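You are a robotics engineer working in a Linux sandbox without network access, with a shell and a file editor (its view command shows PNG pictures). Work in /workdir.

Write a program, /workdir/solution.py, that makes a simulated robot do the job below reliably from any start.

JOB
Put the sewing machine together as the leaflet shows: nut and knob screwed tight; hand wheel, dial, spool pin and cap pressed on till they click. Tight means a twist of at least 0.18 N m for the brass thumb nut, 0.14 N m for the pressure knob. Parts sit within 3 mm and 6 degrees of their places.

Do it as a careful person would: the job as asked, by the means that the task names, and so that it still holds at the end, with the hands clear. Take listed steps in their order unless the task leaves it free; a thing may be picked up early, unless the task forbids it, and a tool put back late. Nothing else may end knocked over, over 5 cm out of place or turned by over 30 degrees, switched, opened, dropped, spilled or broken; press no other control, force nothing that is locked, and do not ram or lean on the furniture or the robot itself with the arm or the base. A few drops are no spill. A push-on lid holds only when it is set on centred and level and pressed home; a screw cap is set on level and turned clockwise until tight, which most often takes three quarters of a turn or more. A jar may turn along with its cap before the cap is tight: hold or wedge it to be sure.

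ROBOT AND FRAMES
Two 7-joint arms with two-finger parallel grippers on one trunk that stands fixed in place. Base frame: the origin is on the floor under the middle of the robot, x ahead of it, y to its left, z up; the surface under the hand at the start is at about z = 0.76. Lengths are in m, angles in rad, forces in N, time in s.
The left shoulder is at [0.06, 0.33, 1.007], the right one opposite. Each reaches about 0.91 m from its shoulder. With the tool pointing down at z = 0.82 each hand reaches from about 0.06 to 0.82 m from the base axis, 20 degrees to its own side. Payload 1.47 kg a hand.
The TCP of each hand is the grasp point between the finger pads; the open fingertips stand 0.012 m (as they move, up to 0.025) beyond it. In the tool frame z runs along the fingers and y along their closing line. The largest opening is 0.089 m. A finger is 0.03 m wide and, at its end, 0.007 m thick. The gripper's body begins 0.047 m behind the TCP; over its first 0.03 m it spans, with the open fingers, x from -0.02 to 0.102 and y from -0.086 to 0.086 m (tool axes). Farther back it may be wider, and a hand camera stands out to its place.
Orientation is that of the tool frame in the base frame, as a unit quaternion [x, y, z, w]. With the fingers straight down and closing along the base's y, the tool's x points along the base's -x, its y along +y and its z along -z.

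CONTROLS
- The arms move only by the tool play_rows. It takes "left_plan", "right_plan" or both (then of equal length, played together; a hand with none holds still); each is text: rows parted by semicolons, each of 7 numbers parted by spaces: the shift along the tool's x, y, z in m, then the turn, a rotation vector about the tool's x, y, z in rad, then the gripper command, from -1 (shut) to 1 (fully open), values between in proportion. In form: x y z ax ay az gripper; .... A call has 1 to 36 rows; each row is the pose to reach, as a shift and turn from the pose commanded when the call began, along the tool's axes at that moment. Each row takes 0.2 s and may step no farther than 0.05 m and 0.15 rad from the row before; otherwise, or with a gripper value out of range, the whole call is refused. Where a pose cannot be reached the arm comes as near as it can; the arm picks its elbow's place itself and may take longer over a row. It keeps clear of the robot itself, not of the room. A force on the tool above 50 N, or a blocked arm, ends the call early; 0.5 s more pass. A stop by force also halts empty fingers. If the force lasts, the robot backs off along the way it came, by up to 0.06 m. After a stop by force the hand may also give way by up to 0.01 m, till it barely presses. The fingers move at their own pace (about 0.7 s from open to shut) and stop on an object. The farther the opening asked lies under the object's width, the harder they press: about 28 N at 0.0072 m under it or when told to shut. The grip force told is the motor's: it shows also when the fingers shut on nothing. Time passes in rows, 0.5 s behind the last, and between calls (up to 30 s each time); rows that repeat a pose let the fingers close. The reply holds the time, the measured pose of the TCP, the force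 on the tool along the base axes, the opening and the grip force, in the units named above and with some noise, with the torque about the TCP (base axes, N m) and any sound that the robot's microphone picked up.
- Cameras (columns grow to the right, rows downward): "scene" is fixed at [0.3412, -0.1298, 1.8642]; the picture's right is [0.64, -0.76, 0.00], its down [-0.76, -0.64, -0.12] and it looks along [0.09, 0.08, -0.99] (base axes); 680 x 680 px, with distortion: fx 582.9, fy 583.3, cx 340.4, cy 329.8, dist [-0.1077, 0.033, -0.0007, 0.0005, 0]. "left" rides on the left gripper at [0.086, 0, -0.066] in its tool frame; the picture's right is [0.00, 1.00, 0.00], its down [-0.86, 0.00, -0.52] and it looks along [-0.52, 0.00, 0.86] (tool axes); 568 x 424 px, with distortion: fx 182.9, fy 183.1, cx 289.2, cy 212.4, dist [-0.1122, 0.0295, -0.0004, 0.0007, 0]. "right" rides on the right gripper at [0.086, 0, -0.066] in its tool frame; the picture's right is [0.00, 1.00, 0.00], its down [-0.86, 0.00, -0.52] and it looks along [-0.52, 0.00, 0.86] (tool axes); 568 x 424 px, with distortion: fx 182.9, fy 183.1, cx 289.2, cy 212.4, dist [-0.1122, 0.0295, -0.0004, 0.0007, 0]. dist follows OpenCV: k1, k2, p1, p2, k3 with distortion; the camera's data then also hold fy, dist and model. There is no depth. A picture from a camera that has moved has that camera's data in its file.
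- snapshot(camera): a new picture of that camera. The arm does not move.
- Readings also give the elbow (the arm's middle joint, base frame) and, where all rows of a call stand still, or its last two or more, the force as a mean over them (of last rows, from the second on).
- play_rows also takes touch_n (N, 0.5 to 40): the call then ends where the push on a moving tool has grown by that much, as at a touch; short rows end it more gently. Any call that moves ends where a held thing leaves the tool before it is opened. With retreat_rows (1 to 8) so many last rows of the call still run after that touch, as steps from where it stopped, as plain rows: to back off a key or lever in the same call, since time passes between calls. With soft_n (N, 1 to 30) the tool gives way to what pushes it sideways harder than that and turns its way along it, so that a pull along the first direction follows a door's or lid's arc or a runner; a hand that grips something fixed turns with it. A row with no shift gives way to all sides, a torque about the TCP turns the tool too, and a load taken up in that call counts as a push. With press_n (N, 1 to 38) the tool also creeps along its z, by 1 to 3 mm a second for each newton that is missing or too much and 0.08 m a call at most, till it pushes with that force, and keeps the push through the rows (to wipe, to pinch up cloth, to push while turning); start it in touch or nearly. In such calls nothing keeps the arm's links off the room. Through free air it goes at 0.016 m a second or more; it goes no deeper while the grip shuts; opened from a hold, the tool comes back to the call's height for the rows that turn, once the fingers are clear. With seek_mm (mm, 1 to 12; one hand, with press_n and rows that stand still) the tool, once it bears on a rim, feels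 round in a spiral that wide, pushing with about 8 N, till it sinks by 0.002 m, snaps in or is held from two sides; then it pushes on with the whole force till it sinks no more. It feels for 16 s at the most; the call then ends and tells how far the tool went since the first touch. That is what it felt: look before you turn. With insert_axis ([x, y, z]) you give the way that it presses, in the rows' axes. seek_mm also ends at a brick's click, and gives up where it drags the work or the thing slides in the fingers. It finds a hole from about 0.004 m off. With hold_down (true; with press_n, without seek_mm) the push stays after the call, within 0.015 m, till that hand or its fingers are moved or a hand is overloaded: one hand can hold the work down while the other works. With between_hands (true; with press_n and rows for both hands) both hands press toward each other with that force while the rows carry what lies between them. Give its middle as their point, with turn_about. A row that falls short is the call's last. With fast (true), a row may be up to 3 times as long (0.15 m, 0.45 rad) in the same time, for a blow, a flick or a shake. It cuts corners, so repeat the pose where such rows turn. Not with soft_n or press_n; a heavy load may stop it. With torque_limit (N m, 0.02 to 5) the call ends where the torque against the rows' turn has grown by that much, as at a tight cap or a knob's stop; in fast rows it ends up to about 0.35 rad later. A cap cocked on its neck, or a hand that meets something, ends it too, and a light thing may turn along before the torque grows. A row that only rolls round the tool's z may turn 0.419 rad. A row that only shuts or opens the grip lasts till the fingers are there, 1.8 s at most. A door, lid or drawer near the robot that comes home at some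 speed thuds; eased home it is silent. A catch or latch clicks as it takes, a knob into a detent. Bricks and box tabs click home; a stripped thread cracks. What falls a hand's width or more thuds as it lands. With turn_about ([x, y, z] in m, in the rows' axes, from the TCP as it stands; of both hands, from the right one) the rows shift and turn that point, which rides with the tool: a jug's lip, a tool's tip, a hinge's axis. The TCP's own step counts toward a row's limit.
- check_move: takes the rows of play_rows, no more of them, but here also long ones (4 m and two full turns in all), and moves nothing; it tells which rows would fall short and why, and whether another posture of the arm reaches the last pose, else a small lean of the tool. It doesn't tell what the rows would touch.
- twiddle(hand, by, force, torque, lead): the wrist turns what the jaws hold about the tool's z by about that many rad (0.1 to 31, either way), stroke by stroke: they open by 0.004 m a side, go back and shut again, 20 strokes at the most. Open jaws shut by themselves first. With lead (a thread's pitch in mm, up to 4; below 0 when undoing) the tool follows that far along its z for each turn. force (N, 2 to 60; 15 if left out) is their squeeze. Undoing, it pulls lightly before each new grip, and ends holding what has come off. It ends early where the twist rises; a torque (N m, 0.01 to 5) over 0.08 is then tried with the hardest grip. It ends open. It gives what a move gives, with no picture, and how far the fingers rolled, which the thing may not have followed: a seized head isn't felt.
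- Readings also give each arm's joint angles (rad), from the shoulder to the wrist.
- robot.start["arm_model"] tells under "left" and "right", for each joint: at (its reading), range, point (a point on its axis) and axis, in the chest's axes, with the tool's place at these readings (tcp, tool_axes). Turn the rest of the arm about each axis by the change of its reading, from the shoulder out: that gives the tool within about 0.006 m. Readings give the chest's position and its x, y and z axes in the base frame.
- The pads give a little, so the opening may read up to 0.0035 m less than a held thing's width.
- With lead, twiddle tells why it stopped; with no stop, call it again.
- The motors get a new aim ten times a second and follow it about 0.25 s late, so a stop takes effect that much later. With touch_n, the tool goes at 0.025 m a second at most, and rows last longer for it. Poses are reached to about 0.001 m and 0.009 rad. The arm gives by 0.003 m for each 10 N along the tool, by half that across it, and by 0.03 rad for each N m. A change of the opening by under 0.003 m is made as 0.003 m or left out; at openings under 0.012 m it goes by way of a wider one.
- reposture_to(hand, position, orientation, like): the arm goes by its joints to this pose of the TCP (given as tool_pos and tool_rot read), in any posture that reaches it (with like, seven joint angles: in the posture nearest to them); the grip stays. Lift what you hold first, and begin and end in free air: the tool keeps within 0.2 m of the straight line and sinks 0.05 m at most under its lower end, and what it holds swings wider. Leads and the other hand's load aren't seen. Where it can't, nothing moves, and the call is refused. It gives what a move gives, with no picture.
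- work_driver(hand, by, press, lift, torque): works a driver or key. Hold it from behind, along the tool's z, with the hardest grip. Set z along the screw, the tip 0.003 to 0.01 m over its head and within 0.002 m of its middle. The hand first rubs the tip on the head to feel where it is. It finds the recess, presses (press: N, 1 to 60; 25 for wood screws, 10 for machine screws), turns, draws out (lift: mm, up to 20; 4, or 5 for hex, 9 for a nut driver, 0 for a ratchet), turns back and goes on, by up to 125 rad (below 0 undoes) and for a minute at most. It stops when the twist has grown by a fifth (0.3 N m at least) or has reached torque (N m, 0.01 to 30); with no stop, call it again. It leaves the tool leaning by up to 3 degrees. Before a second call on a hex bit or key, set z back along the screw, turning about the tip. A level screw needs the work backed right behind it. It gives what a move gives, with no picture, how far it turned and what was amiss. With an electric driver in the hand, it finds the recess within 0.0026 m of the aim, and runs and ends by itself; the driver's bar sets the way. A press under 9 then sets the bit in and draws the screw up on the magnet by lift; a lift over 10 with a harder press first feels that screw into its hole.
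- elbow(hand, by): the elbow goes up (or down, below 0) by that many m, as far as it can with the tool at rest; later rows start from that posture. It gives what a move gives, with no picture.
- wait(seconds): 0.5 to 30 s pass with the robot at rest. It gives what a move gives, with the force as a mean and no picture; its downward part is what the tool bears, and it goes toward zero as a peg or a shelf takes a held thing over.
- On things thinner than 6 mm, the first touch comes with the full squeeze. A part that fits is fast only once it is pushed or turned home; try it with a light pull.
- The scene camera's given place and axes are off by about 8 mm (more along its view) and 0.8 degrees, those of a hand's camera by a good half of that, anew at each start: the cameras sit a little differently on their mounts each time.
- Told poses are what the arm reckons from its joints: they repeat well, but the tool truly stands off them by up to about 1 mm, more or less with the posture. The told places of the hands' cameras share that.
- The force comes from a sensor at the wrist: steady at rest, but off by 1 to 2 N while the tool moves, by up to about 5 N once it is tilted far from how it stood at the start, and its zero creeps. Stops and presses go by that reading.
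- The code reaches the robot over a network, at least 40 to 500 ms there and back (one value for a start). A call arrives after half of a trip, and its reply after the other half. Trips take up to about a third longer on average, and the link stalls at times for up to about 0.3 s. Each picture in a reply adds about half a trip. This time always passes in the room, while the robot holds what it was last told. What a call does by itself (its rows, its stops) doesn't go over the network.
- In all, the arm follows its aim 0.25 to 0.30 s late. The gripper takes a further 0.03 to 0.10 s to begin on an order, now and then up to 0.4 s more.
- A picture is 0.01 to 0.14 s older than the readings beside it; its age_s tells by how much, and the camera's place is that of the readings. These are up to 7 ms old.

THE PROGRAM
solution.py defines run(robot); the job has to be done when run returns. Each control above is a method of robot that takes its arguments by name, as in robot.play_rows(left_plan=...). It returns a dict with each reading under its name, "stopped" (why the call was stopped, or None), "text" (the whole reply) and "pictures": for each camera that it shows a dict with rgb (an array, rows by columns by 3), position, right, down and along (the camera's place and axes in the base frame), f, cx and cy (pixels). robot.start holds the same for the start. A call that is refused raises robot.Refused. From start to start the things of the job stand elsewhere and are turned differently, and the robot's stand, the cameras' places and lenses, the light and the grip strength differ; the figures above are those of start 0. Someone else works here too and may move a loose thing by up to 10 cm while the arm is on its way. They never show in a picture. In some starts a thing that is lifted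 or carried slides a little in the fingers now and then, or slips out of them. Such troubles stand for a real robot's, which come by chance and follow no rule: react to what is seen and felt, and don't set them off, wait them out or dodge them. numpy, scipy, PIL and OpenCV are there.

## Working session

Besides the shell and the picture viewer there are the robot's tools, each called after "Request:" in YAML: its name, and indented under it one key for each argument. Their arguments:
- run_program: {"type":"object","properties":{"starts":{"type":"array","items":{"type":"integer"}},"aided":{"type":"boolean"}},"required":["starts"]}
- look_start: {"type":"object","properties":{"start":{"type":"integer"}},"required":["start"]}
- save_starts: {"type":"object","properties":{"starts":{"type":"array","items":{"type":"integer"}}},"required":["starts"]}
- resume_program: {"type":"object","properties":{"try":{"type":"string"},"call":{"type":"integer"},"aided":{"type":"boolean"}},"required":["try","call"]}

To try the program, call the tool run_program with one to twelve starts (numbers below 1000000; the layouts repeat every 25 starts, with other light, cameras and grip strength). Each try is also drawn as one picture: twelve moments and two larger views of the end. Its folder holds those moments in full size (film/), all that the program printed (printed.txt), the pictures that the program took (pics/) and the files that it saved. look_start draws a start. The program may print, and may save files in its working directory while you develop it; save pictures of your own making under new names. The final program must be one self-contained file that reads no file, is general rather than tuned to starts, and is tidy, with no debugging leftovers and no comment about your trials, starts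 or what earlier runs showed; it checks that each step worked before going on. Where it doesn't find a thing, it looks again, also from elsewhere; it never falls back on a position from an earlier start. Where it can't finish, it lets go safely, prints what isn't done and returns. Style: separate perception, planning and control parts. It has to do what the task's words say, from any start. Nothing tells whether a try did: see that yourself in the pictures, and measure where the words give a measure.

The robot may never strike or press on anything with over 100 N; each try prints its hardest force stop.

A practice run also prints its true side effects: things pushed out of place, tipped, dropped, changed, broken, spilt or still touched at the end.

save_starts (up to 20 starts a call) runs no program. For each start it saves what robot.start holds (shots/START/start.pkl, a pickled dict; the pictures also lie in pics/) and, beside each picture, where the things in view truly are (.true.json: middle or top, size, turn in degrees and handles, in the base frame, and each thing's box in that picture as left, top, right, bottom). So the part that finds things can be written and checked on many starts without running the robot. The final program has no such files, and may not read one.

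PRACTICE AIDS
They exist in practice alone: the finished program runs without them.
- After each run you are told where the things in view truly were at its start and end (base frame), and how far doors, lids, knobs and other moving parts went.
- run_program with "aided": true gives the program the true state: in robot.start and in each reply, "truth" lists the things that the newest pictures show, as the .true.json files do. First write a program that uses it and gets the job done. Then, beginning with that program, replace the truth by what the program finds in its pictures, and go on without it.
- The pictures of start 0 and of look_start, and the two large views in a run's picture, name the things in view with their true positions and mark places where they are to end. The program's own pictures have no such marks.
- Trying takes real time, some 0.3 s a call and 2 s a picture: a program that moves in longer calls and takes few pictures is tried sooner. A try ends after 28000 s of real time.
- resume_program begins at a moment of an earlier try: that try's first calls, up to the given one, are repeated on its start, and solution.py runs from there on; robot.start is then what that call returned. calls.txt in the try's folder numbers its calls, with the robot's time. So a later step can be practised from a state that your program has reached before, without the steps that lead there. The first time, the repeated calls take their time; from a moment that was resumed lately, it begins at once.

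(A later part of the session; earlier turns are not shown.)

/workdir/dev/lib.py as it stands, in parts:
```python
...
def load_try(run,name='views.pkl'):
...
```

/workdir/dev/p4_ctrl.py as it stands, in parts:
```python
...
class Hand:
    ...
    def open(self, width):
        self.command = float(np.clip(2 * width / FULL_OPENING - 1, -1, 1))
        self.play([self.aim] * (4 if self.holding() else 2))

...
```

Request:
run_program:
  starts: [165,167,171,172,173,174,164,168]
  aided: true

```text
start 165: the program ran to its end; ended at 1687 s after 622 calls; force stops 0; side effects: none; picture: runs/024_start165/film.png
truly, at the start (base frame, m): feed dog middle [0.606, 0.44, 0.768], turned -88.0 degrees; bobbin case middle [0.394, 0.232, 0.773], turned 79.0 degrees; pink bobbin middle [0.622, 0.345, 0.775], turned -128.0 degrees; pink bobbin middle [0.311, 0.168, 0.775], turned -44.0 degrees; needle plate middle [0.555, 0.245, 0.785], turned -90.0 degrees; machine arm middle [0.588, 0.049, 0.834], turned -90.0 degrees; top cover middle [0.325, 0.02, 0.79], turned 95.0 degrees; needle bar middle [0.565, 0.33, 0.836], turned -90.0 degrees; felt pad middle [0.33, -0.15, 0.779], turned -90.0 degrees; pink cotton reel middle [0.493, -0.27, 0.789], turned 161.0 degrees; brass thumb nut middle [0.357, -0.104, 0.776], turned 90.0 degrees; pressure knob middle [0.467, 0.279, 0.777], turned -171.0 degrees; hand wheel middle [0.566, -0.167, 0.805], turned -180.0 degrees; tension dial middle [0.325, 0.25, 0.783], turned -90.0 degrees; spool pin middle [0.565, -0.235, 0.805], turned -90.0 degrees; spool cap middle [0.27, 0.06, 0.766], turned 167.0 degrees
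truly, at the end (base frame, m): pink bobbin middle [0.469, 0.064, 0.943], turned 47.0 degrees; needle plate middle [0.446, 0.137, 0.813], turned -90.0 degrees; machine arm middle [0.47, 0.051, 0.874], turned -91.0 degrees; top cover middle [0.468, 0.026, 0.937], turned -91.0 degrees; needle bar middle [0.457, 0.138, 0.883], turned -62.0 degrees; felt pad middle [0.468, 0.017, 0.94], turned 162.0 degrees; pink cotton reel middle [0.468, 0.017, 0.962], turned -22.0 degrees; brass thumb nut middle [0.467, -0.033, 0.941], turned -70.0 degrees; pressure knob middle [0.486, 0.136, 0.938], turned 97.0 degrees; hand wheel middle [0.466, -0.06, 0.899], turned 179.0 degrees; tension dial middle [0.442, 0.072, 0.904], turned -91.0 degrees; spool cap middle [0.468, 0.018, 0.989], turned -134.0 degrees; wrist strap middle [0.576, -0.38, 0.762]

start 167: the program ran to its end; ended at 1952 s after 692 calls; force stops 0; side effects: none; picture: runs/024_start167/film.png
truly, at the start (base frame, m): feed dog middle [0.488, 0.319, 0.777], turned 73.0 degrees; bobbin case middle [0.645, 0.399, 0.77], turned 25.0 degrees; pink bobbin middle [0.593, 0.364, 0.775], turned 166.0 degrees; pink bobbin middle [0.612, 0.467, 0.766], turned -31.0 degrees; needle plate middle [0.605, 0.245, 0.785], turned -90.0 degrees; machine arm middle [0.639, 0.049, 0.834], turned -90.0 degrees; top cover middle [0.38, 0.052, 0.79], turned -90.0 degrees; needle bar middle [0.615, 0.33, 0.836], turned -90.0 degrees; felt pad middle [0.38, -0.15, 0.779], turned -90.0 degrees; pink cotton reel middle [0.547, -0.227, 0.789], turned 128.0 degrees; brass thumb nut middle [0.484, -0.126, 0.776], turned -87.0 degrees; pressure knob middle [0.314, 0.222, 0.768], turned 80.0 degrees; hand wheel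 middle [0.616, -0.168, 0.805], turned -180.0 degrees; tension dial middle [0.375, 0.25, 0.783], turned -90.0 degrees; spool pin middle [0.615, -0.235, 0.805], turned -90.0 degrees; spool cap middle [0.329, -0.053, 0.772], turned 29.0 degrees
truly, at the end (base frame, m): pink bobbin middle [0.519, 0.066, 0.943], turned -62.0 degrees; needle plate middle [0.498, 0.139, 0.813], turned -90.0 degrees; machine arm middle [0.52, 0.053, 0.874], turned -92.0 degrees; top cover middle [0.518, 0.029, 0.937], turned -92.0 degrees; needle bar middle [0.508, 0.14, 0.884], turned 150.0 degrees; felt pad middle [0.518, 0.021, 0.941], turned -13.0 degrees; pink cotton reel middle [0.518, 0.021, 0.963], turned -90.0 degrees; brass thumb nut middle [0.516, -0.031, 0.941], turned 169.0 degrees; pressure knob middle [0.537, 0.139, 0.938], turned -10.0 degrees; hand wheel middle [0.515, -0.058, 0.899], turned 178.0 degrees; tension dial middle [0.492, 0.075, 0.904], turned -92.0 degrees; spool cap middle [0.518, 0.021, 0.991], turned -59.0 degrees

start 171: the program ran to its end; ended at 1897 s after 755 calls; force stops 0; side effects: none; picture: runs/024_start171/film.png
truly, at the start (base frame, m): feed dog middle [0.639, 0.424, 0.772], turned -18.0 degrees; bobbin case middle [0.393, 0.3, 0.773], turned -90.0 degrees; pink bobbin middle [0.552, 0.448, 0.771], turned -55.0 degrees; pink bobbin middle [0.287, 0.252, 0.775], turned -85.0 degrees; needle plate middle [0.555, 0.295, 0.785], turned -90.0 degrees; machine arm middle [0.589, 0.099, 0.834], turned -90.0 degrees; top cover middle [0.33, 0.102, 0.79], turned -90.0 degrees; needle bar middle [0.565, 0.38, 0.836], turned -90.0 degrees; felt pad middle [0.33, -0.1, 0.779], turned -90.0 degrees; pink cotton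 reel middle [0.321, -0.191, 0.789], turned -25.0 degrees; brass thumb nut middle [0.27, 0.002, 0.767], turned -153.0 degrees; pressure knob middle [0.267, 0.322, 0.768], turned -28.0 degrees; hand wheel middle [0.566, -0.118, 0.805], turned -180.0 degrees; tension dial middle [0.325, 0.3, 0.783], turned -90.0 degrees; spool pin middle [0.565, -0.185, 0.805], turned -90.0 degrees; spool cap middle [0.393, -0.1, 0.775], turned -90.0 degrees
truly, at the end (base frame, m): pink bobbin middle [0.471, 0.114, 0.943], turned 79.0 degrees; needle plate middle [0.449, 0.186, 0.813], turned -90.0 degrees; machine arm middle [0.472, 0.1, 0.874], turned -92.0 degrees; top cover middle [0.47, 0.076, 0.937], turned -92.0 degrees; needle bar middle [0.46, 0.186, 0.883], turned -47.0 degrees; felt pad middle [0.47, 0.069, 0.94], turned -19.0 degrees; pink cotton reel middle [0.47, 0.069, 0.962], turned 2.0 degrees; brass thumb nut middle [0.468, 0.016, 0.941], turned 107.0 degrees; pressure knob middle [0.489, 0.186, 0.938], turned -46.0 degrees; hand wheel middle [0.468, -0.011, 0.899], turned 179.0 degrees; tension dial middle [0.444, 0.122, 0.904], turned -92.0 degrees; spool cap middle [0.47, 0.068, 0.989], turned 161.0 degrees

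start 172: the program ran to its end; ended at 1835 s after 689 calls; force stops 0; side effects: none; picture: runs/024_start172/film.png
truly, at the start (base frame, m): feed dog middle [0.418, 0.187, 0.777], turned 102.0 degrees; bobbin case middle [0.515, 0.203, 0.773], turned -179.0 degrees; pink bobbin middle [0.312, 0.217, 0.766], turned -86.0 degrees; pink bobbin middle [0.653, 0.301, 0.766], turned 2.0 degrees; needle plate middle [0.605, 0.145, 0.785], turned -90.0 degrees; machine arm middle [0.638, -0.051, 0.834], turned -90.0 degrees; top cover middle [0.327, -0.198, 0.781], turned 96.0 degrees; needle bar middle [0.615, 0.23, 0.836], turned -90.0 degrees; felt pad middle [0.38, -0.25, 0.779], turned -90.0 degrees; pink cotton reel middle [0.386, -0.428, 0.772], turned 0.0 degrees; brass thumb nut middle [0.534, -0.255, 0.776], turned 165.0 degrees; pressure knob middle [0.338, 0.275, 0.777], turned -86.0 degrees; hand wheel middle [0.616, -0.268, 0.805], turned 180.0 degrees; tension dial middle [0.375, 0.15, 0.783], turned -90.0 degrees; spool pin middle [0.615, -0.335, 0.805], turned -90.0 degrees; spool cap middle [0.41, -0.144, 0.775], turned 81.0 degrees
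truly, at the end (base frame, m): pink bobbin middle [0.521, -0.036, 0.943], turned 92.0 degrees; needle plate middle [0.499, 0.036, 0.813], turned -91.0 degrees; machine arm middle [0.522, -0.051, 0.874], turned -91.0 degrees; top cover middle [0.521, -0.075, 0.937], turned -91.0 degrees; needle bar middle [0.509, 0.035, 0.884], turned 150.0 degrees; pink cotton reel middle [0.521, -0.083, 0.962], turned -105.0 degrees; brass thumb nut middle [0.519, -0.135, 0.941], turned -118.0 degrees; pressure knob middle [0.538, 0.035, 0.938], turned 124.0 degrees; hand wheel middle [0.518, -0.161, 0.899], turned 179.0 degrees; tension dial middle [0.494, -0.029, 0.904], turned -91.0 degrees; spool pin middle [0.521, -0.083, 0.959], turned -46.0 degrees

start 173: the program ran to its end; ended at 2495 s after 872 calls; force stops 0; side effects: none; picture: runs/024_start173/film.png
truly, at the start (base frame, m): feed dog middle [0.589, 0.219, 0.777], turned 118.0 degrees; bobbin case middle [0.391, 0.154, 0.773], turned 86.0 degrees; pink bobbin middle [0.622, 0.442, 0.766], turned -173.0 degrees; pink bobbin middle [0.373, 0.202, 0.766], turned 33.0 degrees; needle plate middle [0.765, 0.267, 0.768], turned 6.0 degrees; machine arm middle [0.688, -0.001, 0.834], turned -90.0 degrees; top cover middle [0.43, 0.002, 0.79], turned -90.0 degrees; needle bar middle [0.665, 0.28, 0.836], turned -90.0 degrees; felt pad middle [0.43, -0.2, 0.779], turned -90.0 degrees; pink cotton reel middle [0.39, -0.289, 0.789], turned -45.0 degrees; brass thumb nut middle [0.502, -0.167, 0.776], turned 60.0 degrees; pressure knob middle [0.539, 0.166, 0.777], turned -123.0 degrees; hand wheel middle [0.666, -0.217, 0.805], turned -180.0 degrees; tension dial middle [0.425, 0.2, 0.783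], turned -90.0 degrees; spool pin middle [0.665, -0.285, 0.805], turned -90.0 degrees; spool cap middle [0.36, -0.062, 0.766], turned -90.0 degrees
truly, at the end (base frame, m): pink bobbin middle [0.572, 0.013, 0.943], turned -55.0 degrees; needle plate middle [0.551, 0.086, 0.813], turned -91.0 degrees; machine arm middle [0.573, 0.0, 0.874], turned -92.0 degrees; top cover middle [0.571, -0.025, 0.937], turned -92.0 degrees; needle bar middle [0.561, 0.086, 0.883], turned -91.0 degrees; felt pad middle [0.571, -0.032, 0.94], turned -69.0 degrees; pink cotton reel middle [0.571, -0.032, 0.962], turned 97.0 degrees; brass thumb nut middle [0.569, -0.084, 0.941], turned -15.0 degrees; pressure knob middle [0.591, 0.085, 0.938], turned -35.0 degrees; hand wheel middle [0.568, -0.111, 0.899], turned 178.0 degrees; tension dial middle [0.545, 0.022, 0.904], turned -92.0 degrees; spool pin middle [0.57, -0.033, 0.959], turned -85.0 degrees; spool cap middle [0.57, -0.033, 0.989], turned -17.0 degrees

start 174: the program ran to its end; ended at 1874 s after 697 calls; force stops 0; side effects: none; picture: runs/024_start174/film.png
truly, at the start (base frame, m): feed dog middle [0.585, 0.256, 0.777], turned 165.0 degrees; bobbin case middle [0.674, 0.347, 0.77], turned -56.0 degrees; pink bobbin middle [0.534, 0.266, 0.775], turned 54.0 degrees; pink bobbin middle [0.358, 0.119, 0.766], turned 69.0 degrees; needle plate middle [0.655, 0.195, 0.785], turned -90.0 degrees; machine arm middle [0.688, -0.001, 0.834], turned -90.0 degrees; top cover middle [0.43, 0.002, 0.79], turned -90.0 degrees; needle bar middle [0.665, 0.28, 0.836], turned -90.0 degrees; felt pad middle [0.43, -0.2, 0.779], turned -90.0 degrees; pink cotton reel middle [0.557, -0.297, 0.789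], turned 63.0 degrees; brass thumb nut middle [0.433, -0.144, 0.776], turned 66.0 degrees; pressure knob middle [0.371, 0.286, 0.768], turned -78.0 degrees; hand wheel middle [0.666, -0.218, 0.805], turned -180.0 degrees; tension dial middle [0.425, 0.2, 0.783], turned -90.0 degrees; spool pin middle [0.665, -0.285, 0.805], turned -90.0 degrees; spool cap middle [0.375, -0.195, 0.771], turned 10.0 degrees
truly, at the end (base frame, m): pink bobbin middle [0.569, 0.018, 0.943], turned -54.0 degrees; needle plate middle [0.548, 0.091, 0.813], turned -91.0 degrees; machine arm middle [0.57, 0.005, 0.874], turned -92.0 degrees; top cover middle [0.568, -0.019, 0.937], turned -92.0 degrees; needle bar middle [0.557, 0.091, 0.884], turned -92.0 degrees; felt pad middle [0.567, -0.028, 0.94], turned 73.0 degrees; pink cotton reel middle [0.567, -0.027, 0.962], turned 76.0 degrees; brass thumb nut middle [0.566, -0.079, 0.941], turned -141.0 degrees; pressure knob middle [0.588, 0.091, 0.938], turned -155.0 degrees; hand wheel middle [0.565, -0.106, 0.899], turned 178.0 degrees; tension dial middle [0.542, 0.027, 0.904], turned -92.0 degrees; spool pin middle [0.567, -0.027, 0.959], turned -137.0 degrees; spool cap middle [0.567, -0.027, 0.989], turned -51.0 degrees

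start 164: the program ran to its end; ended at 2507 s after 845 calls; force stops 0; side effects: none; picture: runs/024_start164/film.png
truly, at the start (base frame, m): feed dog middle [0.635, 0.46, 0.77], turned -178.0 degrees; bobbin case middle [0.704, 0.504, 0.765], turned -158.0 degrees; pink bobbin middle [0.378, 0.281, 0.771], turned 159.0 degrees; pink bobbin middle [0.374, 0.415, 0.766], turned 10.0 degrees; needle plate middle [0.753, 0.365, 0.774], turned 21.0 degrees; machine arm middle [0.689, 0.099, 0.834], turned -90.0 degrees; top cover middle [0.434, 0.048, 0.79], turned -78.0 degrees; needle bar middle [0.665, 0.38, 0.836], turned -90.0 degrees; felt pad middle [0.43, -0.1, 0.779], turned -90.0 degrees; pink cotton reel middle [0.526, -0.27, 0.772], turned -176.0 degrees; brass thumb nut middle [0.548, -0.084, 0.776], turned 152.0 degrees; pressure knob middle [0.547, 0.313, 0.777], turned 77.0 degrees; hand wheel middle [0.666, -0.118, 0.805], turned -180.0 degrees; tension dial middle [0.425, 0.3, 0.783], turned -90.0 degrees; spool pin middle [0.665, -0.185, 0.805], turned -90.0 degrees; spool cap middle [0.376, -0.096, 0.771], turned -90.0 degrees
truly, at the end (base frame, m): pink bobbin middle [0.572, 0.114, 0.943], turned -82.0 degrees; needle plate middle [0.551, 0.187, 0.813], turned -90.0 degrees; machine arm middle [0.573, 0.1, 0.874], turned -91.0 degrees; top cover middle [0.571, 0.076, 0.937], turned -91.0 degrees; needle bar middle [0.56, 0.187, 0.884], turned -92.0 degrees; felt pad middle [0.57, 0.068, 0.94], turned 73.0 degrees; pink cotton reel middle [0.571, 0.068, 0.962], turned -71.0 degrees; brass thumb nut middle [0.569, 0.017, 0.941], turned -40.0 degrees; pressure knob middle [0.589, 0.186, 0.938], turned 81.0 degrees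; hand wheel middle [0.569, -0.01, 0.899], turned 179.0 degrees; tension dial middle [0.544, 0.122, 0.904], turned -91.0 degrees; spool cap middle [0.571, 0.068, 0.989], turned 89.0 degrees

start 168: the program ran to its end; ended at 2046 s after 818 calls; force stops 0; side effects: none; picture: runs/024_start168/film.png
truly, at the start (base frame, m): feed dog middle [0.584, 0.398, 0.774], turned 115.0 degrees; bobbin case middle [0.655, 0.393, 0.773], turned 51.0 degrees; pink bobbin middle [0.319, 0.125, 0.77], turned -91.0 degrees; pink bobbin middle [0.469, 0.268, 0.775], turned 175.0 degrees; needle plate middle [0.605, 0.245, 0.785], turned -90.0 degrees; machine arm middle [0.639, 0.049, 0.834], turned -90.0 degrees; top cover middle [0.325, 0.022, 0.78], turned -93.0 degrees; needle bar middle [0.615, 0.33, 0.836], turned -90.0 degrees; felt pad middle [0.38, -0.15, 0.779], turned -90.0 degrees; pink cotton reel middle [0.45, -0.267, 0.789], turned 52.0 degrees; brass thumb nut middle [0.336, -0.114, 0.776], turned 82.0 degrees; pressure knob middle [0.441, 0.216, 0.777], turned -107.0 degrees; hand wheel middle [0.616, -0.168, 0.805], turned -180.0 degrees; tension dial middle [0.375, 0.25, 0.783], turned -90.0 degrees; spool pin middle [0.615, -0.235, 0.805], turned -90.0 degrees; spool cap middle [0.392, -0.067, 0.775], turned 4.0 degrees
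truly, at the end (base frame, m): pink bobbin middle [0.518, 0.069, 0.943], turned 1.0 degrees; needle plate middle [0.496, 0.141, 0.813], turned -91.0 degrees; machine arm middle [0.519, 0.055, 0.874], turned -92.0 degrees; top cover middle [0.517, 0.031, 0.937], turned -92.0 degrees; needle bar middle [0.506, 0.141, 0.884], turned -62.0 degrees; felt pad middle [0.516, 0.022, 0.94], turned 161.0 degrees; pink cotton reel middle [0.516, 0.023, 0.962], turned -129.0 degrees; brass thumb nut middle [0.515, -0.029, 0.941], turned 20.0 degrees; pressure knob middle [0.536, 0.141, 0.938], turned 71.0 degrees; hand wheel middle [0.514, -0.056, 0.899], turned 178.0 degrees; tension dial middle [0.49, 0.077, 0.904], turned -92.0 degrees; spool cap middle [0.516, 0.023, 0.989], turned 77.0 degrees
```

```bash
cd /workdir/runs; for r in 024_start*; do echo "== $r"; grep -a "TROUBLE\|ALL DONE\|GAVE\|Error" $r/printed.txt | cut -c1-150; done; ls 024_start165 | head -40 | tr '\n' ' '; grep -a "spool cap" -A40 024_start172/printed.txt | tail -42 | cut -c1-170
```

```text
== 024_start164
[150 t453 c274] TROUBLE lower bobbin the left hand did not get where it was sent
[209 t624 c351] TROUBLE needle plate it has moved
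[232 t724 c397] TROUBLE needle plate the left hand has no clear way
[841 t2488 c595] ALL DONE
== 024_start165
[621 t1678 c370] ALL DONE
== 024_start167
[125 t344 c122] TROUBLE lower bobbin it has moved
[148 t400 c133] TROUBLE lower bobbin it slipped out of the fingers
[690 t1938 c307] ALL DONE
== 024_start168
[292 t604 c232] TROUBLE machine arm it would not go in
[817 t2037 c394] ALL DONE
== 024_start171
[754 t1886 c267] ALL DONE
== 024_start172
[107 t280 c128] TROUBLE feed dog it slipped out of the fingers
[688 t1825 c330] ALL DONE
== 024_start173
[869 t2476 c465] ALL DONE
== 024_start174
[695 t1859 c288] ALL DONE
calls.txt film film.png pics printed.txt solution.py state_117.pkl state_143.pkl state_171.pkl state_200.pkl state_227.pkl state_266.pkl state_306.pkl state_339.pkl state_386.pkl state_439.pkl state_495.pkl state_523.pkl state_550.pkl state_56.pkl state_579.pkl state_615.pkl state_84.pkl trace.txt views.bin views.pkl [659 t1776 c320]    now at [ 522.   -83.  1008.6] tilt 0.3 ERR [-0.   0.  -0.4] true tilt 0
[659 t1776 c320] machine machine arm 0.7 1675.42 [ 0.1 -0.2  0.   0.   0.   0. ]
[662 t1781 c320] felt True 2.38 [-0.1 -0.3  2.4 -0.3  0.3 -0. ] [0.3 0.2 0.9]
[663 t1781 c320] seated (np.float64(0.5826374739155895), np.float64(182.56137712434645), array([-0.6,  0.5,  1.1, -0.5,  1.6, -2.7]), 'at [520.2 -81.9 988.7] tilt 1.6 ERR
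[663 t1781 c320] press 0.0 0.0 [0. 0. 0. 0. 0. 0.] [0. 0. 0.] 
[664 t1783 c320] press 1.43 -0.01 [-0.4  0.   0.   0.1  0.  -0.1] [ 0.08 -0.16  1.43] 
[665 t1784 c320] press 3.29 0.09 [-0.3  0.1 -0.1  0.1  0.  -0.1] [ 0.03 -0.42  3.29] 
[666 t1785 c320] press 4.66 0.09 [-0.1 -0.1 -0.1  0.1 -0.1  0.1] [-0.57  0.16  4.66] 
[667 t1786 c320] press 6.08 0.19 [-0.1  0.2 -0.2  0.1 -0.1  0. ] [-0.79 -0.65  6.08] 
[668 t1788 c320] press 7.05 0.19 [-0.3 -0.1 -0.2  0.2 -0.1  0. ] [0.06 0.33 7.05] 
[669 t1789 c320] press 8.49 0.29 [ 0.   0.2 -0.3  0.1 -0.2 -0.1] [-1.13 -1.07  8.49] 
[670 t1790 c320] press 8.83 1.19 [-0.4  0.4 -1.2  0.3 -0.3  0. ] [-0.9  -0.01  8.83] snap
[671 t1791 c320] unload [ 0.4  1.   3.4  0.3 -0.2  0.1] [0.48 0.49 5.54] snap
[672 t1793 c320] unload [ 0.2  0.8  1.8  0.3 -0.2  0.1] [1.67 1.08 2.49] snap
[678 t1801 c321] refresh bed 0.73 4838.07 [ 0.3  0.2 -0.   0.   0.   0.1] False
[678 t1801 c322] refresh machine arm 0.73 3822.81 [-0.   0.3 -0.2  0.1  0.  -0.1] at [521.5 -50.5 874.7] tilt 0.5 ERR [-0.5  0.5  0.7] true tilt 0
[678 t1801 c322] refresh top cover 0.78 2136.12 [-0.1  0.1 -0.  -0.   0.  -0.1] at [521.3 -74.3 937.6] tilt 0.1 ERR [0.3 0.7 0.6] true tilt 0
[681 t1810 c323] examine spool cap 3 0.67 0.57 0.98 724.64 at [520.8 -82.6 989.1] tilt 0.0 ERR [-0.2  0.4  0.1] true tilt 0
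[681 t1810 c323] misplacement spool cap [-0.29 -0.3   1.6 ] 0.07
[681 t1810 c323] misplacement spool cap [-0.29 -0.3   1.6 ] 0.07
[681 t1810 c323] == checkpoint spool cap
[688 t1825 c325] refresh bed 0.73 7690.57 [-0.2 -0.3  0.1 -0.   0.   0.2] False
[688 t1825 c326] refresh machine arm 0.7 5682.04 [-0.4  0.2  0.2  0.1  0.1 -0. ] at [521.2 -50.6 875. ] tilt 0.3 ERR [-0.8  0.4  1. ] true tilt 0
[688 t1825 c326] refresh top cover 0.76 2881.89 [-0.1  0.   0.   0.  -0.  -0.1] at [521.2 -74.4 937.9] tilt 0.1 ERR [0.2 0.6 0.9] true tilt 0
[688 t1825 c327] inspect bobbin case 0.16 0.0
[688 t1825 c327] inspect feed dog 0.16 0.0
[688 t1825 c327] inspect lower bobbin 0.16 0.0
[688 t1825 c327] inspect needle plate 0.61 584.65
[688 t1825 c328] inspect machine arm 0.63 682.87
[688 t1825 c328] inspect top cover 0.81 1126.61
[688 t1825 c328] inspect brass thumb nut 0.74 425.46
[688 t1825 c329] inspect pressure knob 0.62 475.62
[688 t1825 c329] inspect needle bar 0.61 291.25
[688 t1825 c329] inspect spool pin 0.25 29.86
[688 t1825 c329] inspect tension dial 0.76 188.09
[688 t1825 c330] inspect hand wheel 0.69 1050.47
[688 t1825 c330] inspect winder bobbin 0.71 336.43
[688 t1825 c330] inspect felt pad 0.57 225.02
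[688 t1825 c330] inspect cotton reel 0.78 360.32
[688 t1825 c330] inspect spool cap 0.69 379.8
[688 t1825 c330] ALL DONE
                                                                                                                                                                          
```

View /workdir/runs/024_start172/film.png

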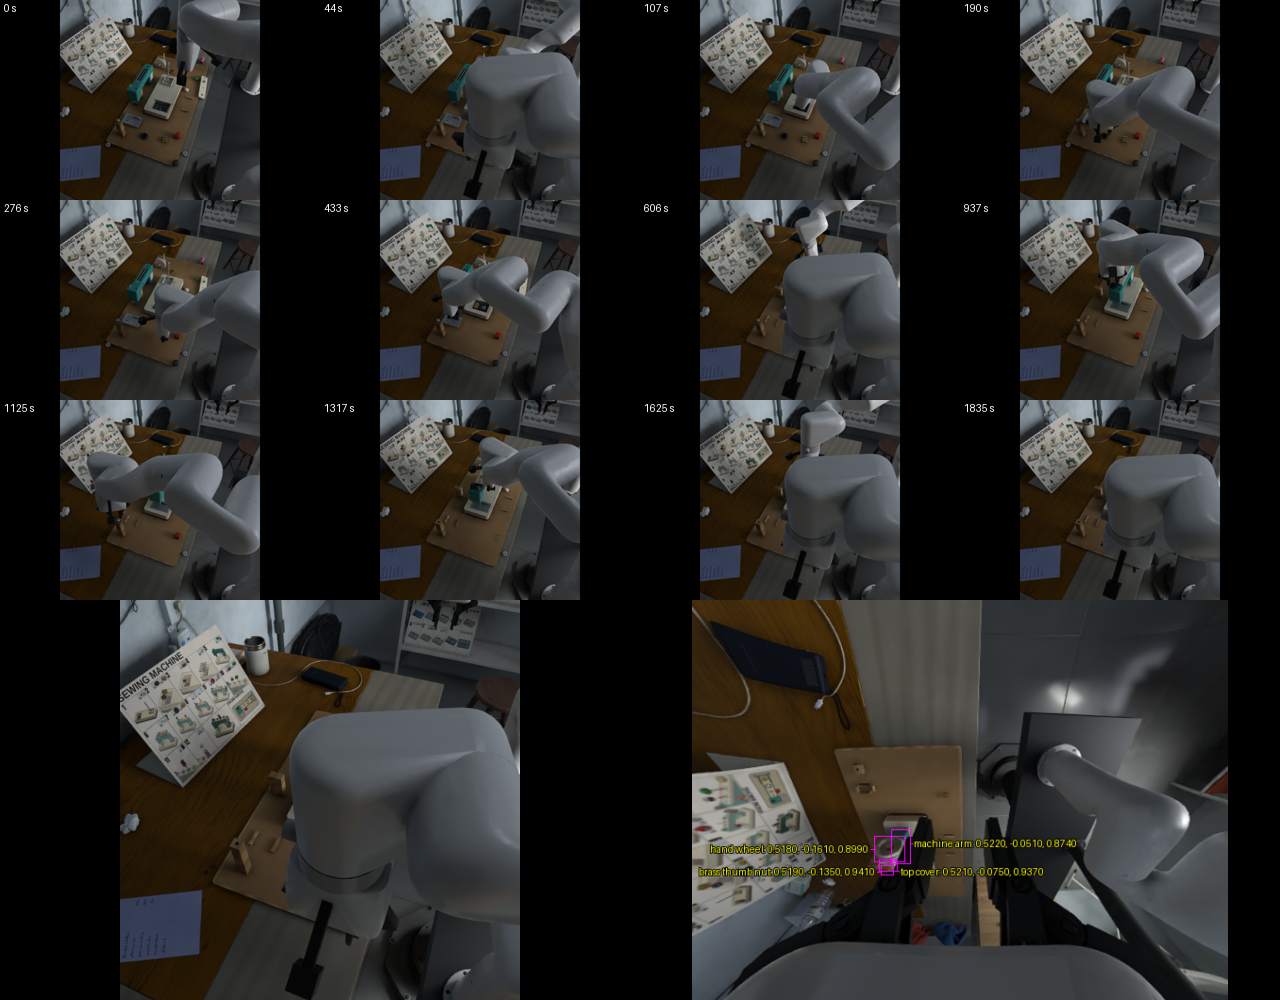

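```bash
cd /workdir/runs; grep -a "===== spool pin" -A42 024_start167/printed.txt | grep -av "refresh\|machine machine" | cut -c1-150; grep -a "===== spool cap" -A45 024_start167/printed.txt | grep -av "refresh\|machine machine" | cut -c1-150
```

```text
[400 t1297 c201] ===== spool pin
[405 t1309 c202] examine spool pin 2 0.79 0.74 0.99 289.58 at [ 615.2 -235.   804.6] tilt 0.0 ERR [ 0.2  0.  -0.4] true tilt 0
[405 t1309 c202] misplacement spool pin [ 100.69 -254.69 -152.87] 0.22
[405 t1309 c202] misplacement spool pin [ 100.69 -254.69 -152.87] 0.22
[405 t1309 c210] plan right True False 0.47 [ 0.    0.   29.79] [0. 0. 0.]
[408 t1325 c211] hover 0.78 155.74 [-0.5  0.6  0.   0.  -0.  -0. ] at [ 614.6 -234.3  804.6] tilt 0.0 ERR [-0.4  0.7 -0.4] true tilt 0
[412 t1332 c211] shut 5.7 6.1 [-0.16 -0.61  0.  ] [ 0.2 -0.3  0.3 -0.1 -0.1  0.1] 26.2
[413 t1332 c211] gripped 0.27 49.24 [-0.  -0.1  0.  -0.  -0.  -0. ] at [ 614.6 -234.5  804.6] tilt 0.0 ERR [-0.4  0.5 -1.4] true tilt 0
[415 t1335 c211] load 5.7 0.35 58.69 [ 0.1 -0.   0.1  0.   2.7 -0. ] at [ 613.2 -232.9  834.1] tilt 5.7 ERR [-1.8  2.1 -1.9] true tilt 0
[415 t1335 c211]    now at [ 614.7 -234.4  834.7] tilt 0.0 ERR [-0.3  0.6 -1.3] true tilt 0
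[417 t1341 c212] load 5.7 0.44 58.79 [-0.  -0.  -0.5 -0.  -0.3  0. ] at [514.4  19.3 978.7] tilt 2.4 ERR [-1.6  0.3 -1.3] true tilt 0
[417 t1341 c212]    now at [515.4  19.3 978.7] tilt 0.3 ERR [-0.6  0.3 -1.3] true tilt 0
[419 t1346 c212] felt True 0.97 [-0.1 -0.3  1.  -0.1  0.1  0.2] [-0.5 -0.9  0.9]
[420 t1346 c212] seated (np.float64(0.4255824968702072), np.float64(57.921563827714444), array([-0.2,  0.1,  1.1, -0. , -1.9,  0.3]), 'at [513.5  19.8
[420 t1346 c212] press 0.0 0.0 [0. 0. 0. 0. 0. 0.] [0. 0. 0.] 
[421 t1347 c212] press 1.63 -0.15 [ 0.1 -0.2  0.2 -0.1 -0.   0. ] [-0.12 -0.24  1.63] 
[422 t1349 c212] press 3.72 -0.05 [ 0.1 -0.2  0.1 -0.1 -0.1  0. ] [-0.39 -0.52  3.72] 
[423 t1350 c212] press 5.19 -0.05 [ 0.2 -0.1  0.1 -0.1 -0.1  0. ] [-0.92 -1.05  5.2 ] 
[424 t1351 c212] press 6.67 -0.05 [ 0.2 -0.1  0.1 -0.1 -0.1  0. ] [-1.46 -1.55  6.68] 
[425 t1353 c212] press 7.48 0.05 [ 0.  -0.2 -0.   0.1 -0.4  0. ] [ 0.4  -0.21  7.48] 
[426 t1354 c212] press 9.29 0.04 [ 0.2  0.  -0.  -0.1 -0.3 -0.1] [-2.13 -2.22  9.3 ] 
[427 t1356 c212] press 10.13 0.05 [ 0.1 -0.1 -0.   0.1 -0.5 -0.1] [-0.52 -1.11 10.13] 
[428 t1357 c212] press 11.53 0.15 [ 0.  -0.1 -0.1  0.1 -0.5 -0.1] [-0.72 -1.36 11.54] 
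[429 t1358 c212] press 12.58 0.15 [ 0.  -0.3 -0.1  0.5 -0.6 -0.1] [ 0.13 -0.08 12.58] 
[430 t1360 c212] press 13.82 0.25 [ 0.  -0.3 -0.2  0.5 -0.6 -0.1] [-0.18 -0.34 13.82] 
[431 t1361 c212] press 14.77 1.25 [-0.3 -0.4 -1.2  0.5 -0.6  0. ] [-0.61 -0.7  14.77] snap
[432 t1362 c212] unload [ 1.1  1.8  6.1  0.5 -0.5 -0. ] [ 0.64 -0.3  10.52] snap
[433 t1364 c212] unload [ 0.9  1.8  3.5  0.5 -0.3 -0.1] [2.12 1.13 6.  ] snap
[434 t1365 c212] unload [ 0.6  1.6  1.8  0.5 -0.2 -0.1] [1.18 1.48 3.42] snap
[435 t1367 c212] unload [ 0.4  1.3  0.6  0.5 -0.1 -0. ] [1.76 2.6  1.95] snap
[444 t1385 c215] examine spool pin 3 0.7 0.6 1.0 566.39 at [514.5  19.6 957.7] tilt 0.0 ERR [-0.5  0.6 -1.3] true tilt 0
[444 t1385 c215] misplacement spool pin [-0.24 -0.18  0.2 ] 0.43
[444 t1385 c215] misplacement spool pin [-0.24 -0.18  0.2 ] 0.43
[444 t1385 c215] == checkpoint spool pin
[444 t1385 c215] ===== tension dial
[450 t1399 c216] examine tension dial 2 0.78 0.78 0.88 381.49 at [375.7 250.5 782.9] tilt 90.0 ERR [ 0.7  0.5 -0.1] true tilt 90
[450 t1399 c216] misplacement tension dial [-112.91  177.99 -120.21] 0.34
[450 t1399 c216] misplacement tension dial [-112.91  177.99 -120.21] 0.34
[450 t1399 c219] plan left True False 1.23 [-20.87   0.    16.4 ] [ -0. -90.  -0.]
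[640 t1824 c285] ===== spool cap
[647 t1845 c288] examine spool cap 3 0.79 0.64 0.98 545.56 at [329.6 -52.7 772.1] tilt 38.5 ERR [0.6 0.3 0.1] true tilt 39
[647 t1845 c288] misplacement spool cap [-188.1   -74.02 -215.23] 39.07
[647 t1845 c288] misplacement spool cap [-188.1   -74.02 -215.23] 39.07
[647 t1845 c294] plan right True False 5.38 [13.8   0.   26.65] [ 0. 15.  0.]
[651 t1862 c294] hover 0.75 227.87 [-1.1 -0.2 -0.   0.  -0.   0. ] at [328.6 -52.8 772.1] tilt 38.5 ERR [-0.4  0.2  0.1] true tilt 39
[655 t1868 c294] shut 24.0 24.1 [ 0.25 -0.02  0.52] [-0.1 -0.2  0.1 -0.  -0.2 -0.4] 27.2
[656 t1868 c294] gripped 0.8 213.03 [ 0.   0.1 -0.1  0.1 -0.7  0. ] at [328.5 -52.9 771.9] tilt 39.2 ERR [-0.5  0.1 -0.1] true tilt 39
[658 t1871 c294] load 24.0 0.7 218.34 [-0.4  0.  -0.1 -0.1 -1.6 -0. ] at [329.  -52.4 806.4] tilt 39.9 ERR [-0.  -0.4 -0.6] true tilt 39
[658 t1871 c294]    now at [328.6 -52.5 806.8] tilt 38.5 ERR [-0.4 -0.5 -0.2] true tilt 39
[660 t1880 c295] load 24.0 0.64 219.28 [-0.3  0.1  0.1 -0.1 -0.5 -0. ] at [ 518.6   21.3 1006.8] tilt 0.7 ERR [-0.4  0.3 -0.2] true tilt 0
[660 t1880 c295]    now at [ 518.4   21.4 1007.6] tilt 0.8 ERR [-0.6  0.4  0.6] true tilt 0
[662 t1884 c296] felt True 4.8 [ 0.2 -0.4  4.8  0.   0.  -0.1] [0.  0.4 1.3]
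[663 t1886 c296] felt True 5.01 [ 0.8  0.2  5.   0.   0.  -0.1] [-0.3  0.1  1.5]
[664 t1886 c296] seated (np.float64(0.6860193732363049), np.float64(220.74083032594797), array([ 1.1, -0.3,  3.3, -2.1, -1.3, -3.5]), 'at [518.7  21.2
[664 t1886 c296] press 0.0 0.0 [0. 0. 0. 0. 0. 0.] [0. 0. 0.] 
[665 t1887 c296] press 0.88 0.28 [-0.9 -0.8 -0.3 -0.1 -0.2 -0.1] [0.58 0.22 0.87] 
[666 t1889 c296] press 2.4 0.38 [-0.7 -0.8 -0.4 -0.  -0.1 -0.1] [ 0.28 -0.08  2.4 ] 
[667 t1890 c296] press 3.61 0.48 [-0.4 -0.7 -0.5  0.1 -0.2 -0.1] [ 0.09 -0.09  3.61] 
[668 t1891 c296] press 4.89 0.27 [-0.  -0.7 -0.3  0.2 -0.2 -0.1] [-0.03 -0.21  4.89] 
[669 t1893 c296] press 6.26 0.37 [ 0.1 -0.7 -0.4  0.2 -0.2  0. ] [-0.03  0.06  6.26] 
[670 t1894 c296] press 7.48 0.47 [-0.2 -1.  -0.5  0.3 -0.3 -0. ] [0.19 0.23 7.48] 
[671 t1895 c296] press 7.73 1.48 [-0.3 -0.5 -1.5  0.2 -0.2  0. ] [-0.52 -0.7   7.74] snap
[672 t1897 c296] unload [-0.6 -0.3  3.5  0.2 -0.1 -0. ] [-0.31  0.44  5.27] snap
[673 t1898 c296] unload [-0.5 -0.1  2.   0.1 -0.2 -0. ] [-0.17 -0.13  3.95] snap
[674 t1900 c296] unload [-0.7 -0.3  0.8 -0.1 -0.1 -0.1] [0.51 0.47 1.83] snap
[682 t1916 c301] examine spool cap 3 0.66 0.56 0.96 722.1 at [517.7  21.2 989.9] tilt 0.0 ERR [-0.3  0.2 -1.1] true tilt 0
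[682 t1916 c301] misplacement spool cap [-0.42 -0.13  2.81] 0.79
[682 t1916 c301] misplacement spool cap [-0.42 -0.13  2.81] 0.79
[682 t1916 c301] == checkpoint spool cap
[690 t1938 c304] inspect bobbin case 0.16 0.0
[690 t1938 c304] inspect feed dog 0.16 0.0
[690 t1938 c304] inspect lower bobbin 0.16 0.0
[690 t1938 c304] inspect needle plate 0.61 587.2
[690 t1938 c305] inspect machine arm 0.63 752.59
[690 t1938 c305] inspect top cover 0.83 1147.96
[690 t1938 c305] inspect brass thumb nut 0.74 413.33
[690 t1938 c306] inspect pressure knob 0.7 490.14
[690 t1938 c306] inspect needle bar 0.61 332.44
```

```bash
cd /workdir/dev; export OMP_NUM_THREADS=1; cat > /tmp/t57.py <<'EOF'
exec(open('/workdir/dev/lib.py').read())
for run in sorted(glob.glob('/workdir/runs/024_*')+glob.glob('/workdir/runs/021_start11*')):
    a,V=load_try(run.split('/')[-1]); last={}
    for n,v in sorted(V.items()):
        for t in v.truth: last[t['name']]=t
    print(run[-3:],' '.join(f"{k.split()[-1]}:{last[k]['centre'][2]:.3f}/{last[k]['tilt']}" for k in ('machine arm','top cover','spool pin','felt pad','pink cotton reel','spool cap','brass thumb nut','pressure knob','needle bar','bobbin case','feed dog','needle plate') if k in last))
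print(last['spool cap'])
EOF
python /tmp/t57.py; cd ../runs; grep -a "===== felt" -A62 024_start167/printed.txt | grep -av "refresh\|machine machine\| now \| load " | cut -c1-150
```

```text
110 arm:0.874/0 cover:0.937/0 pin:0.959/0 pad:0.940/0 reel:0.962/0 cap:0.989/0 nut:0.941/0 knob:0.938/0 bar:0.883/0 case:0.791/0 dog:0.795/0 plate:0.813/0
111 arm:0.874/0 cover:0.937/0 pin:0.959/0 pad:0.779/0 reel:0.789/0 cap:0.775/0 nut:0.941/0 knob:0.938/0 bar:0.884/0 case:0.791/0 dog:0.795/0 plate:0.813/0
112 arm:0.874/0 cover:0.937/0 pin:0.959/0 pad:0.940/0 reel:0.962/0 cap:0.989/0 nut:0.941/0 knob:0.938/0 bar:0.884/0 case:0.791/0 dog:0.795/0 plate:0.813/0
113 arm:0.874/0 cover:0.937/0 pin:0.959/0 pad:0.779/0 reel:0.789/0 cap:0.775/0 nut:0.941/0 knob:0.938/0 bar:0.884/0 case:0.791/0 dog:0.795/0 plate:0.813/0
164 arm:0.874/0 cover:0.937/0 pin:0.959/0 pad:0.940/0 reel:0.962/0 cap:0.989/0 nut:0.941/0 knob:0.938/0 bar:0.884/0 case:0.791/0 dog:0.795/0 plate:0.813/0
165 arm:0.874/0 cover:0.937/0 pin:0.959/0 pad:0.940/0 reel:0.962/0 cap:0.989/0 nut:0.941/0 knob:0.938/0 bar:0.883/0 case:0.791/0 dog:0.795/0 plate:0.813/0
167 arm:0.874/0 cover:0.937/0 pin:0.960/0 pad:0.941/0 reel:0.963/0 cap:0.991/0 nut:0.941/0 knob:0.938/0 bar:0.884/0 case:0.791/0 dog:0.795/0 plate:0.813/0
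168 arm:0.874/0 cover:0.937/0 pin:0.959/0 pad:0.940/0 reel:0.962/0 cap:0.989/0 nut:0.941/0 knob:0.938/0 bar:0.884/0 case:0.791/0 dog:0.795/0 plate:0.813/0
171 arm:0.874/0 cover:0.937/0 pin:0.958/0 pad:0.940/0 reel:0.962/0 cap:0.989/0 nut:0.941/0 knob:0.938/0 bar:0.883/0 case:0.791/0 dog:0.795/0 plate:0.813/0
172 arm:0.874/0 cover:0.937/0 pin:0.959/0 pad:0.940/0 reel:0.962/0 cap:0.989/0 nut:0.941/0 knob:0.938/0 bar:0.884/0 case:0.791/0 dog:0.795/0 plate:0.813/0
173 arm:0.874/0 cover:0.937/0 pin:0.959/0 pad:0.940/0 reel:0.962/0 cap:0.989/0 nut:0.941/0 knob:0.938/0 bar:0.883/0 case:0.791/0 dog:0.795/0 plate:0.813/0
174 arm:0.874/0 cover:0.937/0 pin:0.959/0 pad:0.940/0 reel:0.962/0 cap:0.989/0 nut:0.941/0 knob:0.938/0 bar:0.884/0 case:0.791/0 dog:0.795/0 plate:0.813/0
{'name': 'spool cap', 'centre': [0.567, -0.027, 0.989], 'size': [0.024, 0.024, 0.012], 'yaw': -51.0, 'tilt': 0, 'foot_top_z': [0.983, 0.996]}
[580 t1668 c263] ===== felt pad
[582 t1676 c263] elbow 0.01 [ 0.1  -0.65 -0.24  2.1  -0.14  1.68  1.46] [-0.  -0.  -0.  -0.1  0.1  0. ] None 1675.5
[588 t1691 c265] examine felt pad 3 0.77 0.69 0.97 646.15 at [ 380.2 -149.8  778.5] tilt 0.0 ERR [ 0.2  0.2 -0.5] true tilt 0
[588 t1691 c265] misplacement felt pad [-137.13 -171.02 -160.93] 0.37
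[588 t1691 c265] misplacement felt pad [-137.13 -171.02 -160.93] 0.37
[588 t1691 c268] plan right True False 1.74 [-0.01  0.   23.87] [0. 0. 0.]
[591 t1701 c268] hover 0.76 173.99 [ 0.1  0.4 -0.  -0.  -0.  -0. ] at [ 380.4 -149.4  778.5] tilt 0.0 ERR [ 0.4  0.6 -0.5] true tilt 0
[595 t1708 c268] shut 27.9 27.8 [ 0.08 -0.14  0.52] [ 0.7  0.3  0.1  0.  -0.2 -0.1] 27.2
[596 t1708 c269] gripped 0.75 179.07 [-1.4 -0.1  0.   0.  -0.  -0. ] at [ 379.  -149.2  778.5] tilt 0.0 ERR [-1.  -0.2 -1.5] true tilt 3
[603 t1729 c270] felt True 1.19 [ 0.1 -0.5  1.2  0.1 -0.3 -0.1] [ 0.4 -0.9  1.3]
[604 t1729 c270] seated (np.float64(0.35770669224046414), np.float64(162.13530600163813), array([-0.3, -0.3,  0.2,  1.7,  3.1, -0.1]), 'at [517.2  20.
[610 t1740 c272] examine felt pad 2 0.77 0.73 0.93 392.8 at [517.   22.5 941. ] tilt 0.0 ERR [ 0.   0.5 -0. ] true tilt 0
[610 t1740 c272] misplacement felt pad [-0.27  1.36  1.69] 0.25
[610 t1740 c272] misplacement felt pad [-0.27  1.36  1.69] 0.25
[610 t1740 c272] == checkpoint felt pad
[610 t1740 c272] ===== cotton reel
[614 t1750 c273] examine cotton reel 2 0.78 0.72 0.94 601.3 at [ 547.5 -226.6  789. ] tilt 0.0 ERR [0.5 0.4 0. ] true tilt 0
[614 t1750 c273] misplacement cotton reel [  30.16 -247.7  -172.24] 0.25
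[614 t1750 c273] misplacement cotton reel [  30.16 -247.7  -172.24] 0.25
[614 t1750 c280] plan right True False 0.09 [ 0.    0.   38.99] [0. 0. 0.]
[617 t1762 c281] hover 0.63 258.29 [-0.3 -0.7 -0.   0.   0.  -0. ] at [ 547.2 -227.3  789. ] tilt 0.0 ERR [ 0.2 -0.3  0. ] true tilt 0
[621 t1768 c281] shut 24.3 24.8 [-0.12  0.09  0.48] [-0.1  0.4 -0.2  0.4 -0.2 -0. ] 26.8
[622 t1768 c281] gripped 0.6 229.64 [-0.4  0.8 -0.  -0.  -0.  -0. ] at [ 546.8 -226.4  789. ] tilt 0.0 ERR [-0.2  0.6  0. ] true tilt 0
[630 t1794 c283] felt True 1.79 [-0.3  0.2  1.8 -0.2 -0.1  0.3] [ 0.  -0.5  0.9]
[631 t1795 c283] felt True 1.79 [-0.4  0.1  1.8 -0.2 -0.1  0.3] [ 0.6 -0.5  1. ]
[632 t1812 c283] seek [ 0.3  0.1  0.6 -0.2 -0.4 -0.9] [ 0.76 -0.43  8.04] None
[633 t1814 c283] felt True 0.79 [ 0.3  0.   0.8 -0.2 -0.4 -0.9] [-0.3 -0.9  1.7]
[634 t1814 c283] seated (np.float64(0.5228409150283703), np.float64(167.0567699003794), array([-0.1,  0.4,  0.7,  2. ,  0.6, -0.9]), 'at [517.5  20.8 
[640 t1824 c285] examine cotton reel 2 0.83 0.81 0.93 618.63 at [516.9  22.4 963.3] tilt 0.0 ERR [-0.1  0.4  0.3] true tilt 0
[640 t1824 c285] misplacement cotton reel [-0.58  1.07  1.97] 0.62
[640 t1824 c285] misplacement cotton reel [-0.58  1.07  1.97] 0.62
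[640 t1824 c285] == checkpoint cotton reel
[640 t1824 c285] ===== spool cap
[647 t1845 c288] examine spool cap 3 0.79 0.64 0.98 545.56 at [329.6 -52.7 772.1] tilt 38.5 ERR [0.6 0.3 0.1] true tilt 39
[647 t1845 c288] misplacement spool cap [-188.1   -74.02 -215.23] 39.07
[647 t1845 c288] misplacement spool cap [-188.1   -74.02 -215.23] 39.07
[647 t1845 c294] plan right True False 5.38 [13.8   0.   26.65] [ 0. 15.  0.]
[651 t1862 c294] hover 0.75 227.87 [-1.1 -0.2 -0.   0.  -0.   0. ] at [328.6 -52.8 772.1] tilt 38.5 ERR [-0.4  0.2  0.1] true tilt 39
[655 t1868 c294] shut 24.0 24.1 [ 0.25 -0.02  0.52] [-0.1 -0.2  0.1 -0.  -0.2 -0.4] 27.2
[656 t1868 c294] gripped 0.8 213.03 [ 0.   0.1 -0.1  0.1 -0.7  0. ] at [328.5 -52.9 771.9] tilt 39.2 ERR [-0.5  0.1 -0.1] true tilt 39
[662 t1884 c296] felt True 4.8 [ 0.2 -0.4  4.8  0.   0.  -0.1] [0.  0.4 1.3]
[663 t1886 c296] felt True 5.01 [ 0.8  0.2  5.   0.   0.  -0.1] [-0.3  0.1  1.5]
```

```bash
cd /workdir/dev; export OMP_NUM_THREADS=1; cat > /tmp/t58.py <<'EOF'
exec(open('/workdir/dev/lib.py').read())
for run in sys.argv[1:]:
  a,V=load_try(run)
  for name in ('spool pin','spool cap','felt pad'):
    prev=None; out=[]
    for n,v in sorted(V.items()):
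        for t in v.truth:
            if t['name']==name and t['centre'][2]>.9:
                k=(t['centre'][2],tuple(t['foot_top_z']))
                if k!=prev: out.append(f'#{n}:{k[0]} {k[1]}')
                prev=k
    print(run,name,' | '.join(out))
EOF
python /tmp/t58.py 024_start167 024_start165 024_start171 024_start174; grep -an "pop\|crack\|thud" ../runs/024_*/trace.txt | cut -c1-140 | head; grep -n "def press" -A48 p4_ctrl.py
```

```text
024_start167 spool pin #417:0.98 (0.947, 1.012) | #420:0.96 (0.927, 0.992) | #439:0.959 (0.926, 0.991) | #604:0.96 (0.927, 0.993) | #608:0.96 (0.927, 0.992)
024_start167 spool cap #660:1.007 (1.001, 1.014) | #664:0.992 (0.985, 0.998) | #678:0.991 (0.984, 0.997)
024_start167 felt pad #600:1.005 (1.002, 1.008) | #604:0.942 (0.939, 0.945) | #608:0.941 (0.939, 0.943) | #664:0.941 (0.939, 0.944) | #678:0.941 (0.939, 0.943)
024_start165 spool pin #356:0.979 (0.947, 1.012) | #363:0.96 (0.927, 0.993) | #381:0.959 (0.926, 0.991)
024_start165 spool cap #598:1.009 (1.003, 1.016) | #601:0.991 (0.984, 0.999) | #611:0.989 (0.983, 0.996)
024_start165 felt pad #541:1.006 (1.002, 1.01) | #544:0.941 (0.937, 0.945) | #548:0.94 (0.938, 0.942)
024_start171 spool pin #486:0.979 (0.946, 1.011) | #490:0.96 (0.927, 0.992) | #511:0.959 (0.926, 0.991) | #700:0.958 (0.926, 0.991) | #730:0.959 (0.926, 0.991) | #744:0.958 (0.926, 0.991)
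024_start171 spool cap #726:1.011 (1.004, 1.018) | #730:0.991 (0.984, 0.998) | #744:0.989 (0.983, 0.995)
024_start171 felt pad #664:1.005 (1.002, 1.008) | #669:0.941 (0.937, 0.944) | #675:0.94 (0.938, 0.942) | #730:0.94 (0.938, 0.943) | #744:0.94 (0.938, 0.942)
024_start174 spool pin #419:0.979 (0.946, 1.011) | #423:0.96 (0.927, 0.992) | #443:0.959 (0.926, 0.991)
024_start174 spool cap #671:1.009 (1.002, 1.015) | #674:0.991 (0.984, 0.997) | #687:0.989 (0.983, 0.996)
024_start174 felt pad #613:1.005 (1.002, 1.008) | #617:0.94 (0.938, 0.943) | #621:0.94 (0.938, 0.942)
../runs/024_start167/trace.txt:10091:heard: pop
../runs/024_start171/trace.txt:12359:heard: pop
../runs/024_start173/trace.txt:11394:heard: pop
../runs/024_start173/trace.txt:12598:heard: pop
242:    def press(self, axis, force, travel):
243-        """Pushes harder and harder against the axis, yielding to what pushes sideways, till a
244-        click is heard, or the force or the travel is reached; then takes the push off.  Tells
245-        whether it clicked."""
246-        touch, unloaded = self.pose, self.force
247-
248-        def step(along):
249-            aside = self.force - unloaded - (self.force - unloaded) @ axis * axis
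250-            return self.play([shifted(self.aim, along * axis + YIELD * aside)] * 3, True)
251-
252-        for _ in range(30):
253-            push, gone = (self.force - unloaded) @ axis, (touch - self.pose)[:3, 3] @ axis
254-            debug("press", push, gone / MM, mmdeg(difference(self.pose, touch)), self.force - unloaded, self.sounds)
255-            if self.clicked() or push > force or gone > travel or step(-MM):
256-                break
257-        for _ in range(4):
258-            push = (self.force - unloaded) @ axis
259-            if push > 2.5:
260-                step(push * YIELD + 0.5 * MM)
261-                debug("unload", mmdeg(difference(self.pose, self.aim)), self.force - unloaded, self.sounds)
262-        return self.clicked()
263-
264-    def hold_down(self, force):
265-        """Presses down on what the fingertips rest on, and keeps that up till the hand is moved."""
266-        self.play([self.aim] * 12, press_n=force, insert_axis=(-self.aim[2, :3]).round(4).tolist(), hold_down=True)
267-
268-    def rub(self, shift):
269-        """Drags what the fingertips rest on by the shift and once round a small circle."""
270-        end = shifted(self.aim, shift)
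271-        circle = [shifted(end, 1.2 * MM * heading(angle * DEG)) for angle in range(0, 361, 45)]
272-        self.play([self.aim] * 4 + line_between(self.aim, end, 0.7 * MM) + circle + [end] * 3, press_n=3)
273-
274-    def twiddle(self, by, torque, pitch):
275-        """Turns what is between the fingers.  Tells how far they rolled, and whether the twist was reached."""
276-        reply = self._order(self.robot.twiddle, hand=self.side, by=by, force=15, torque=torque, lead=pitch / MM)
277-        self.aim = self.pose
278-        if "nothing" in str(reply["stopped"]):
279-            raise Trouble("it is no longer between the fingers")
280-        return reply.get("fingers rolled", 0.0), "torque asked" in str(reply["stopped"])
```

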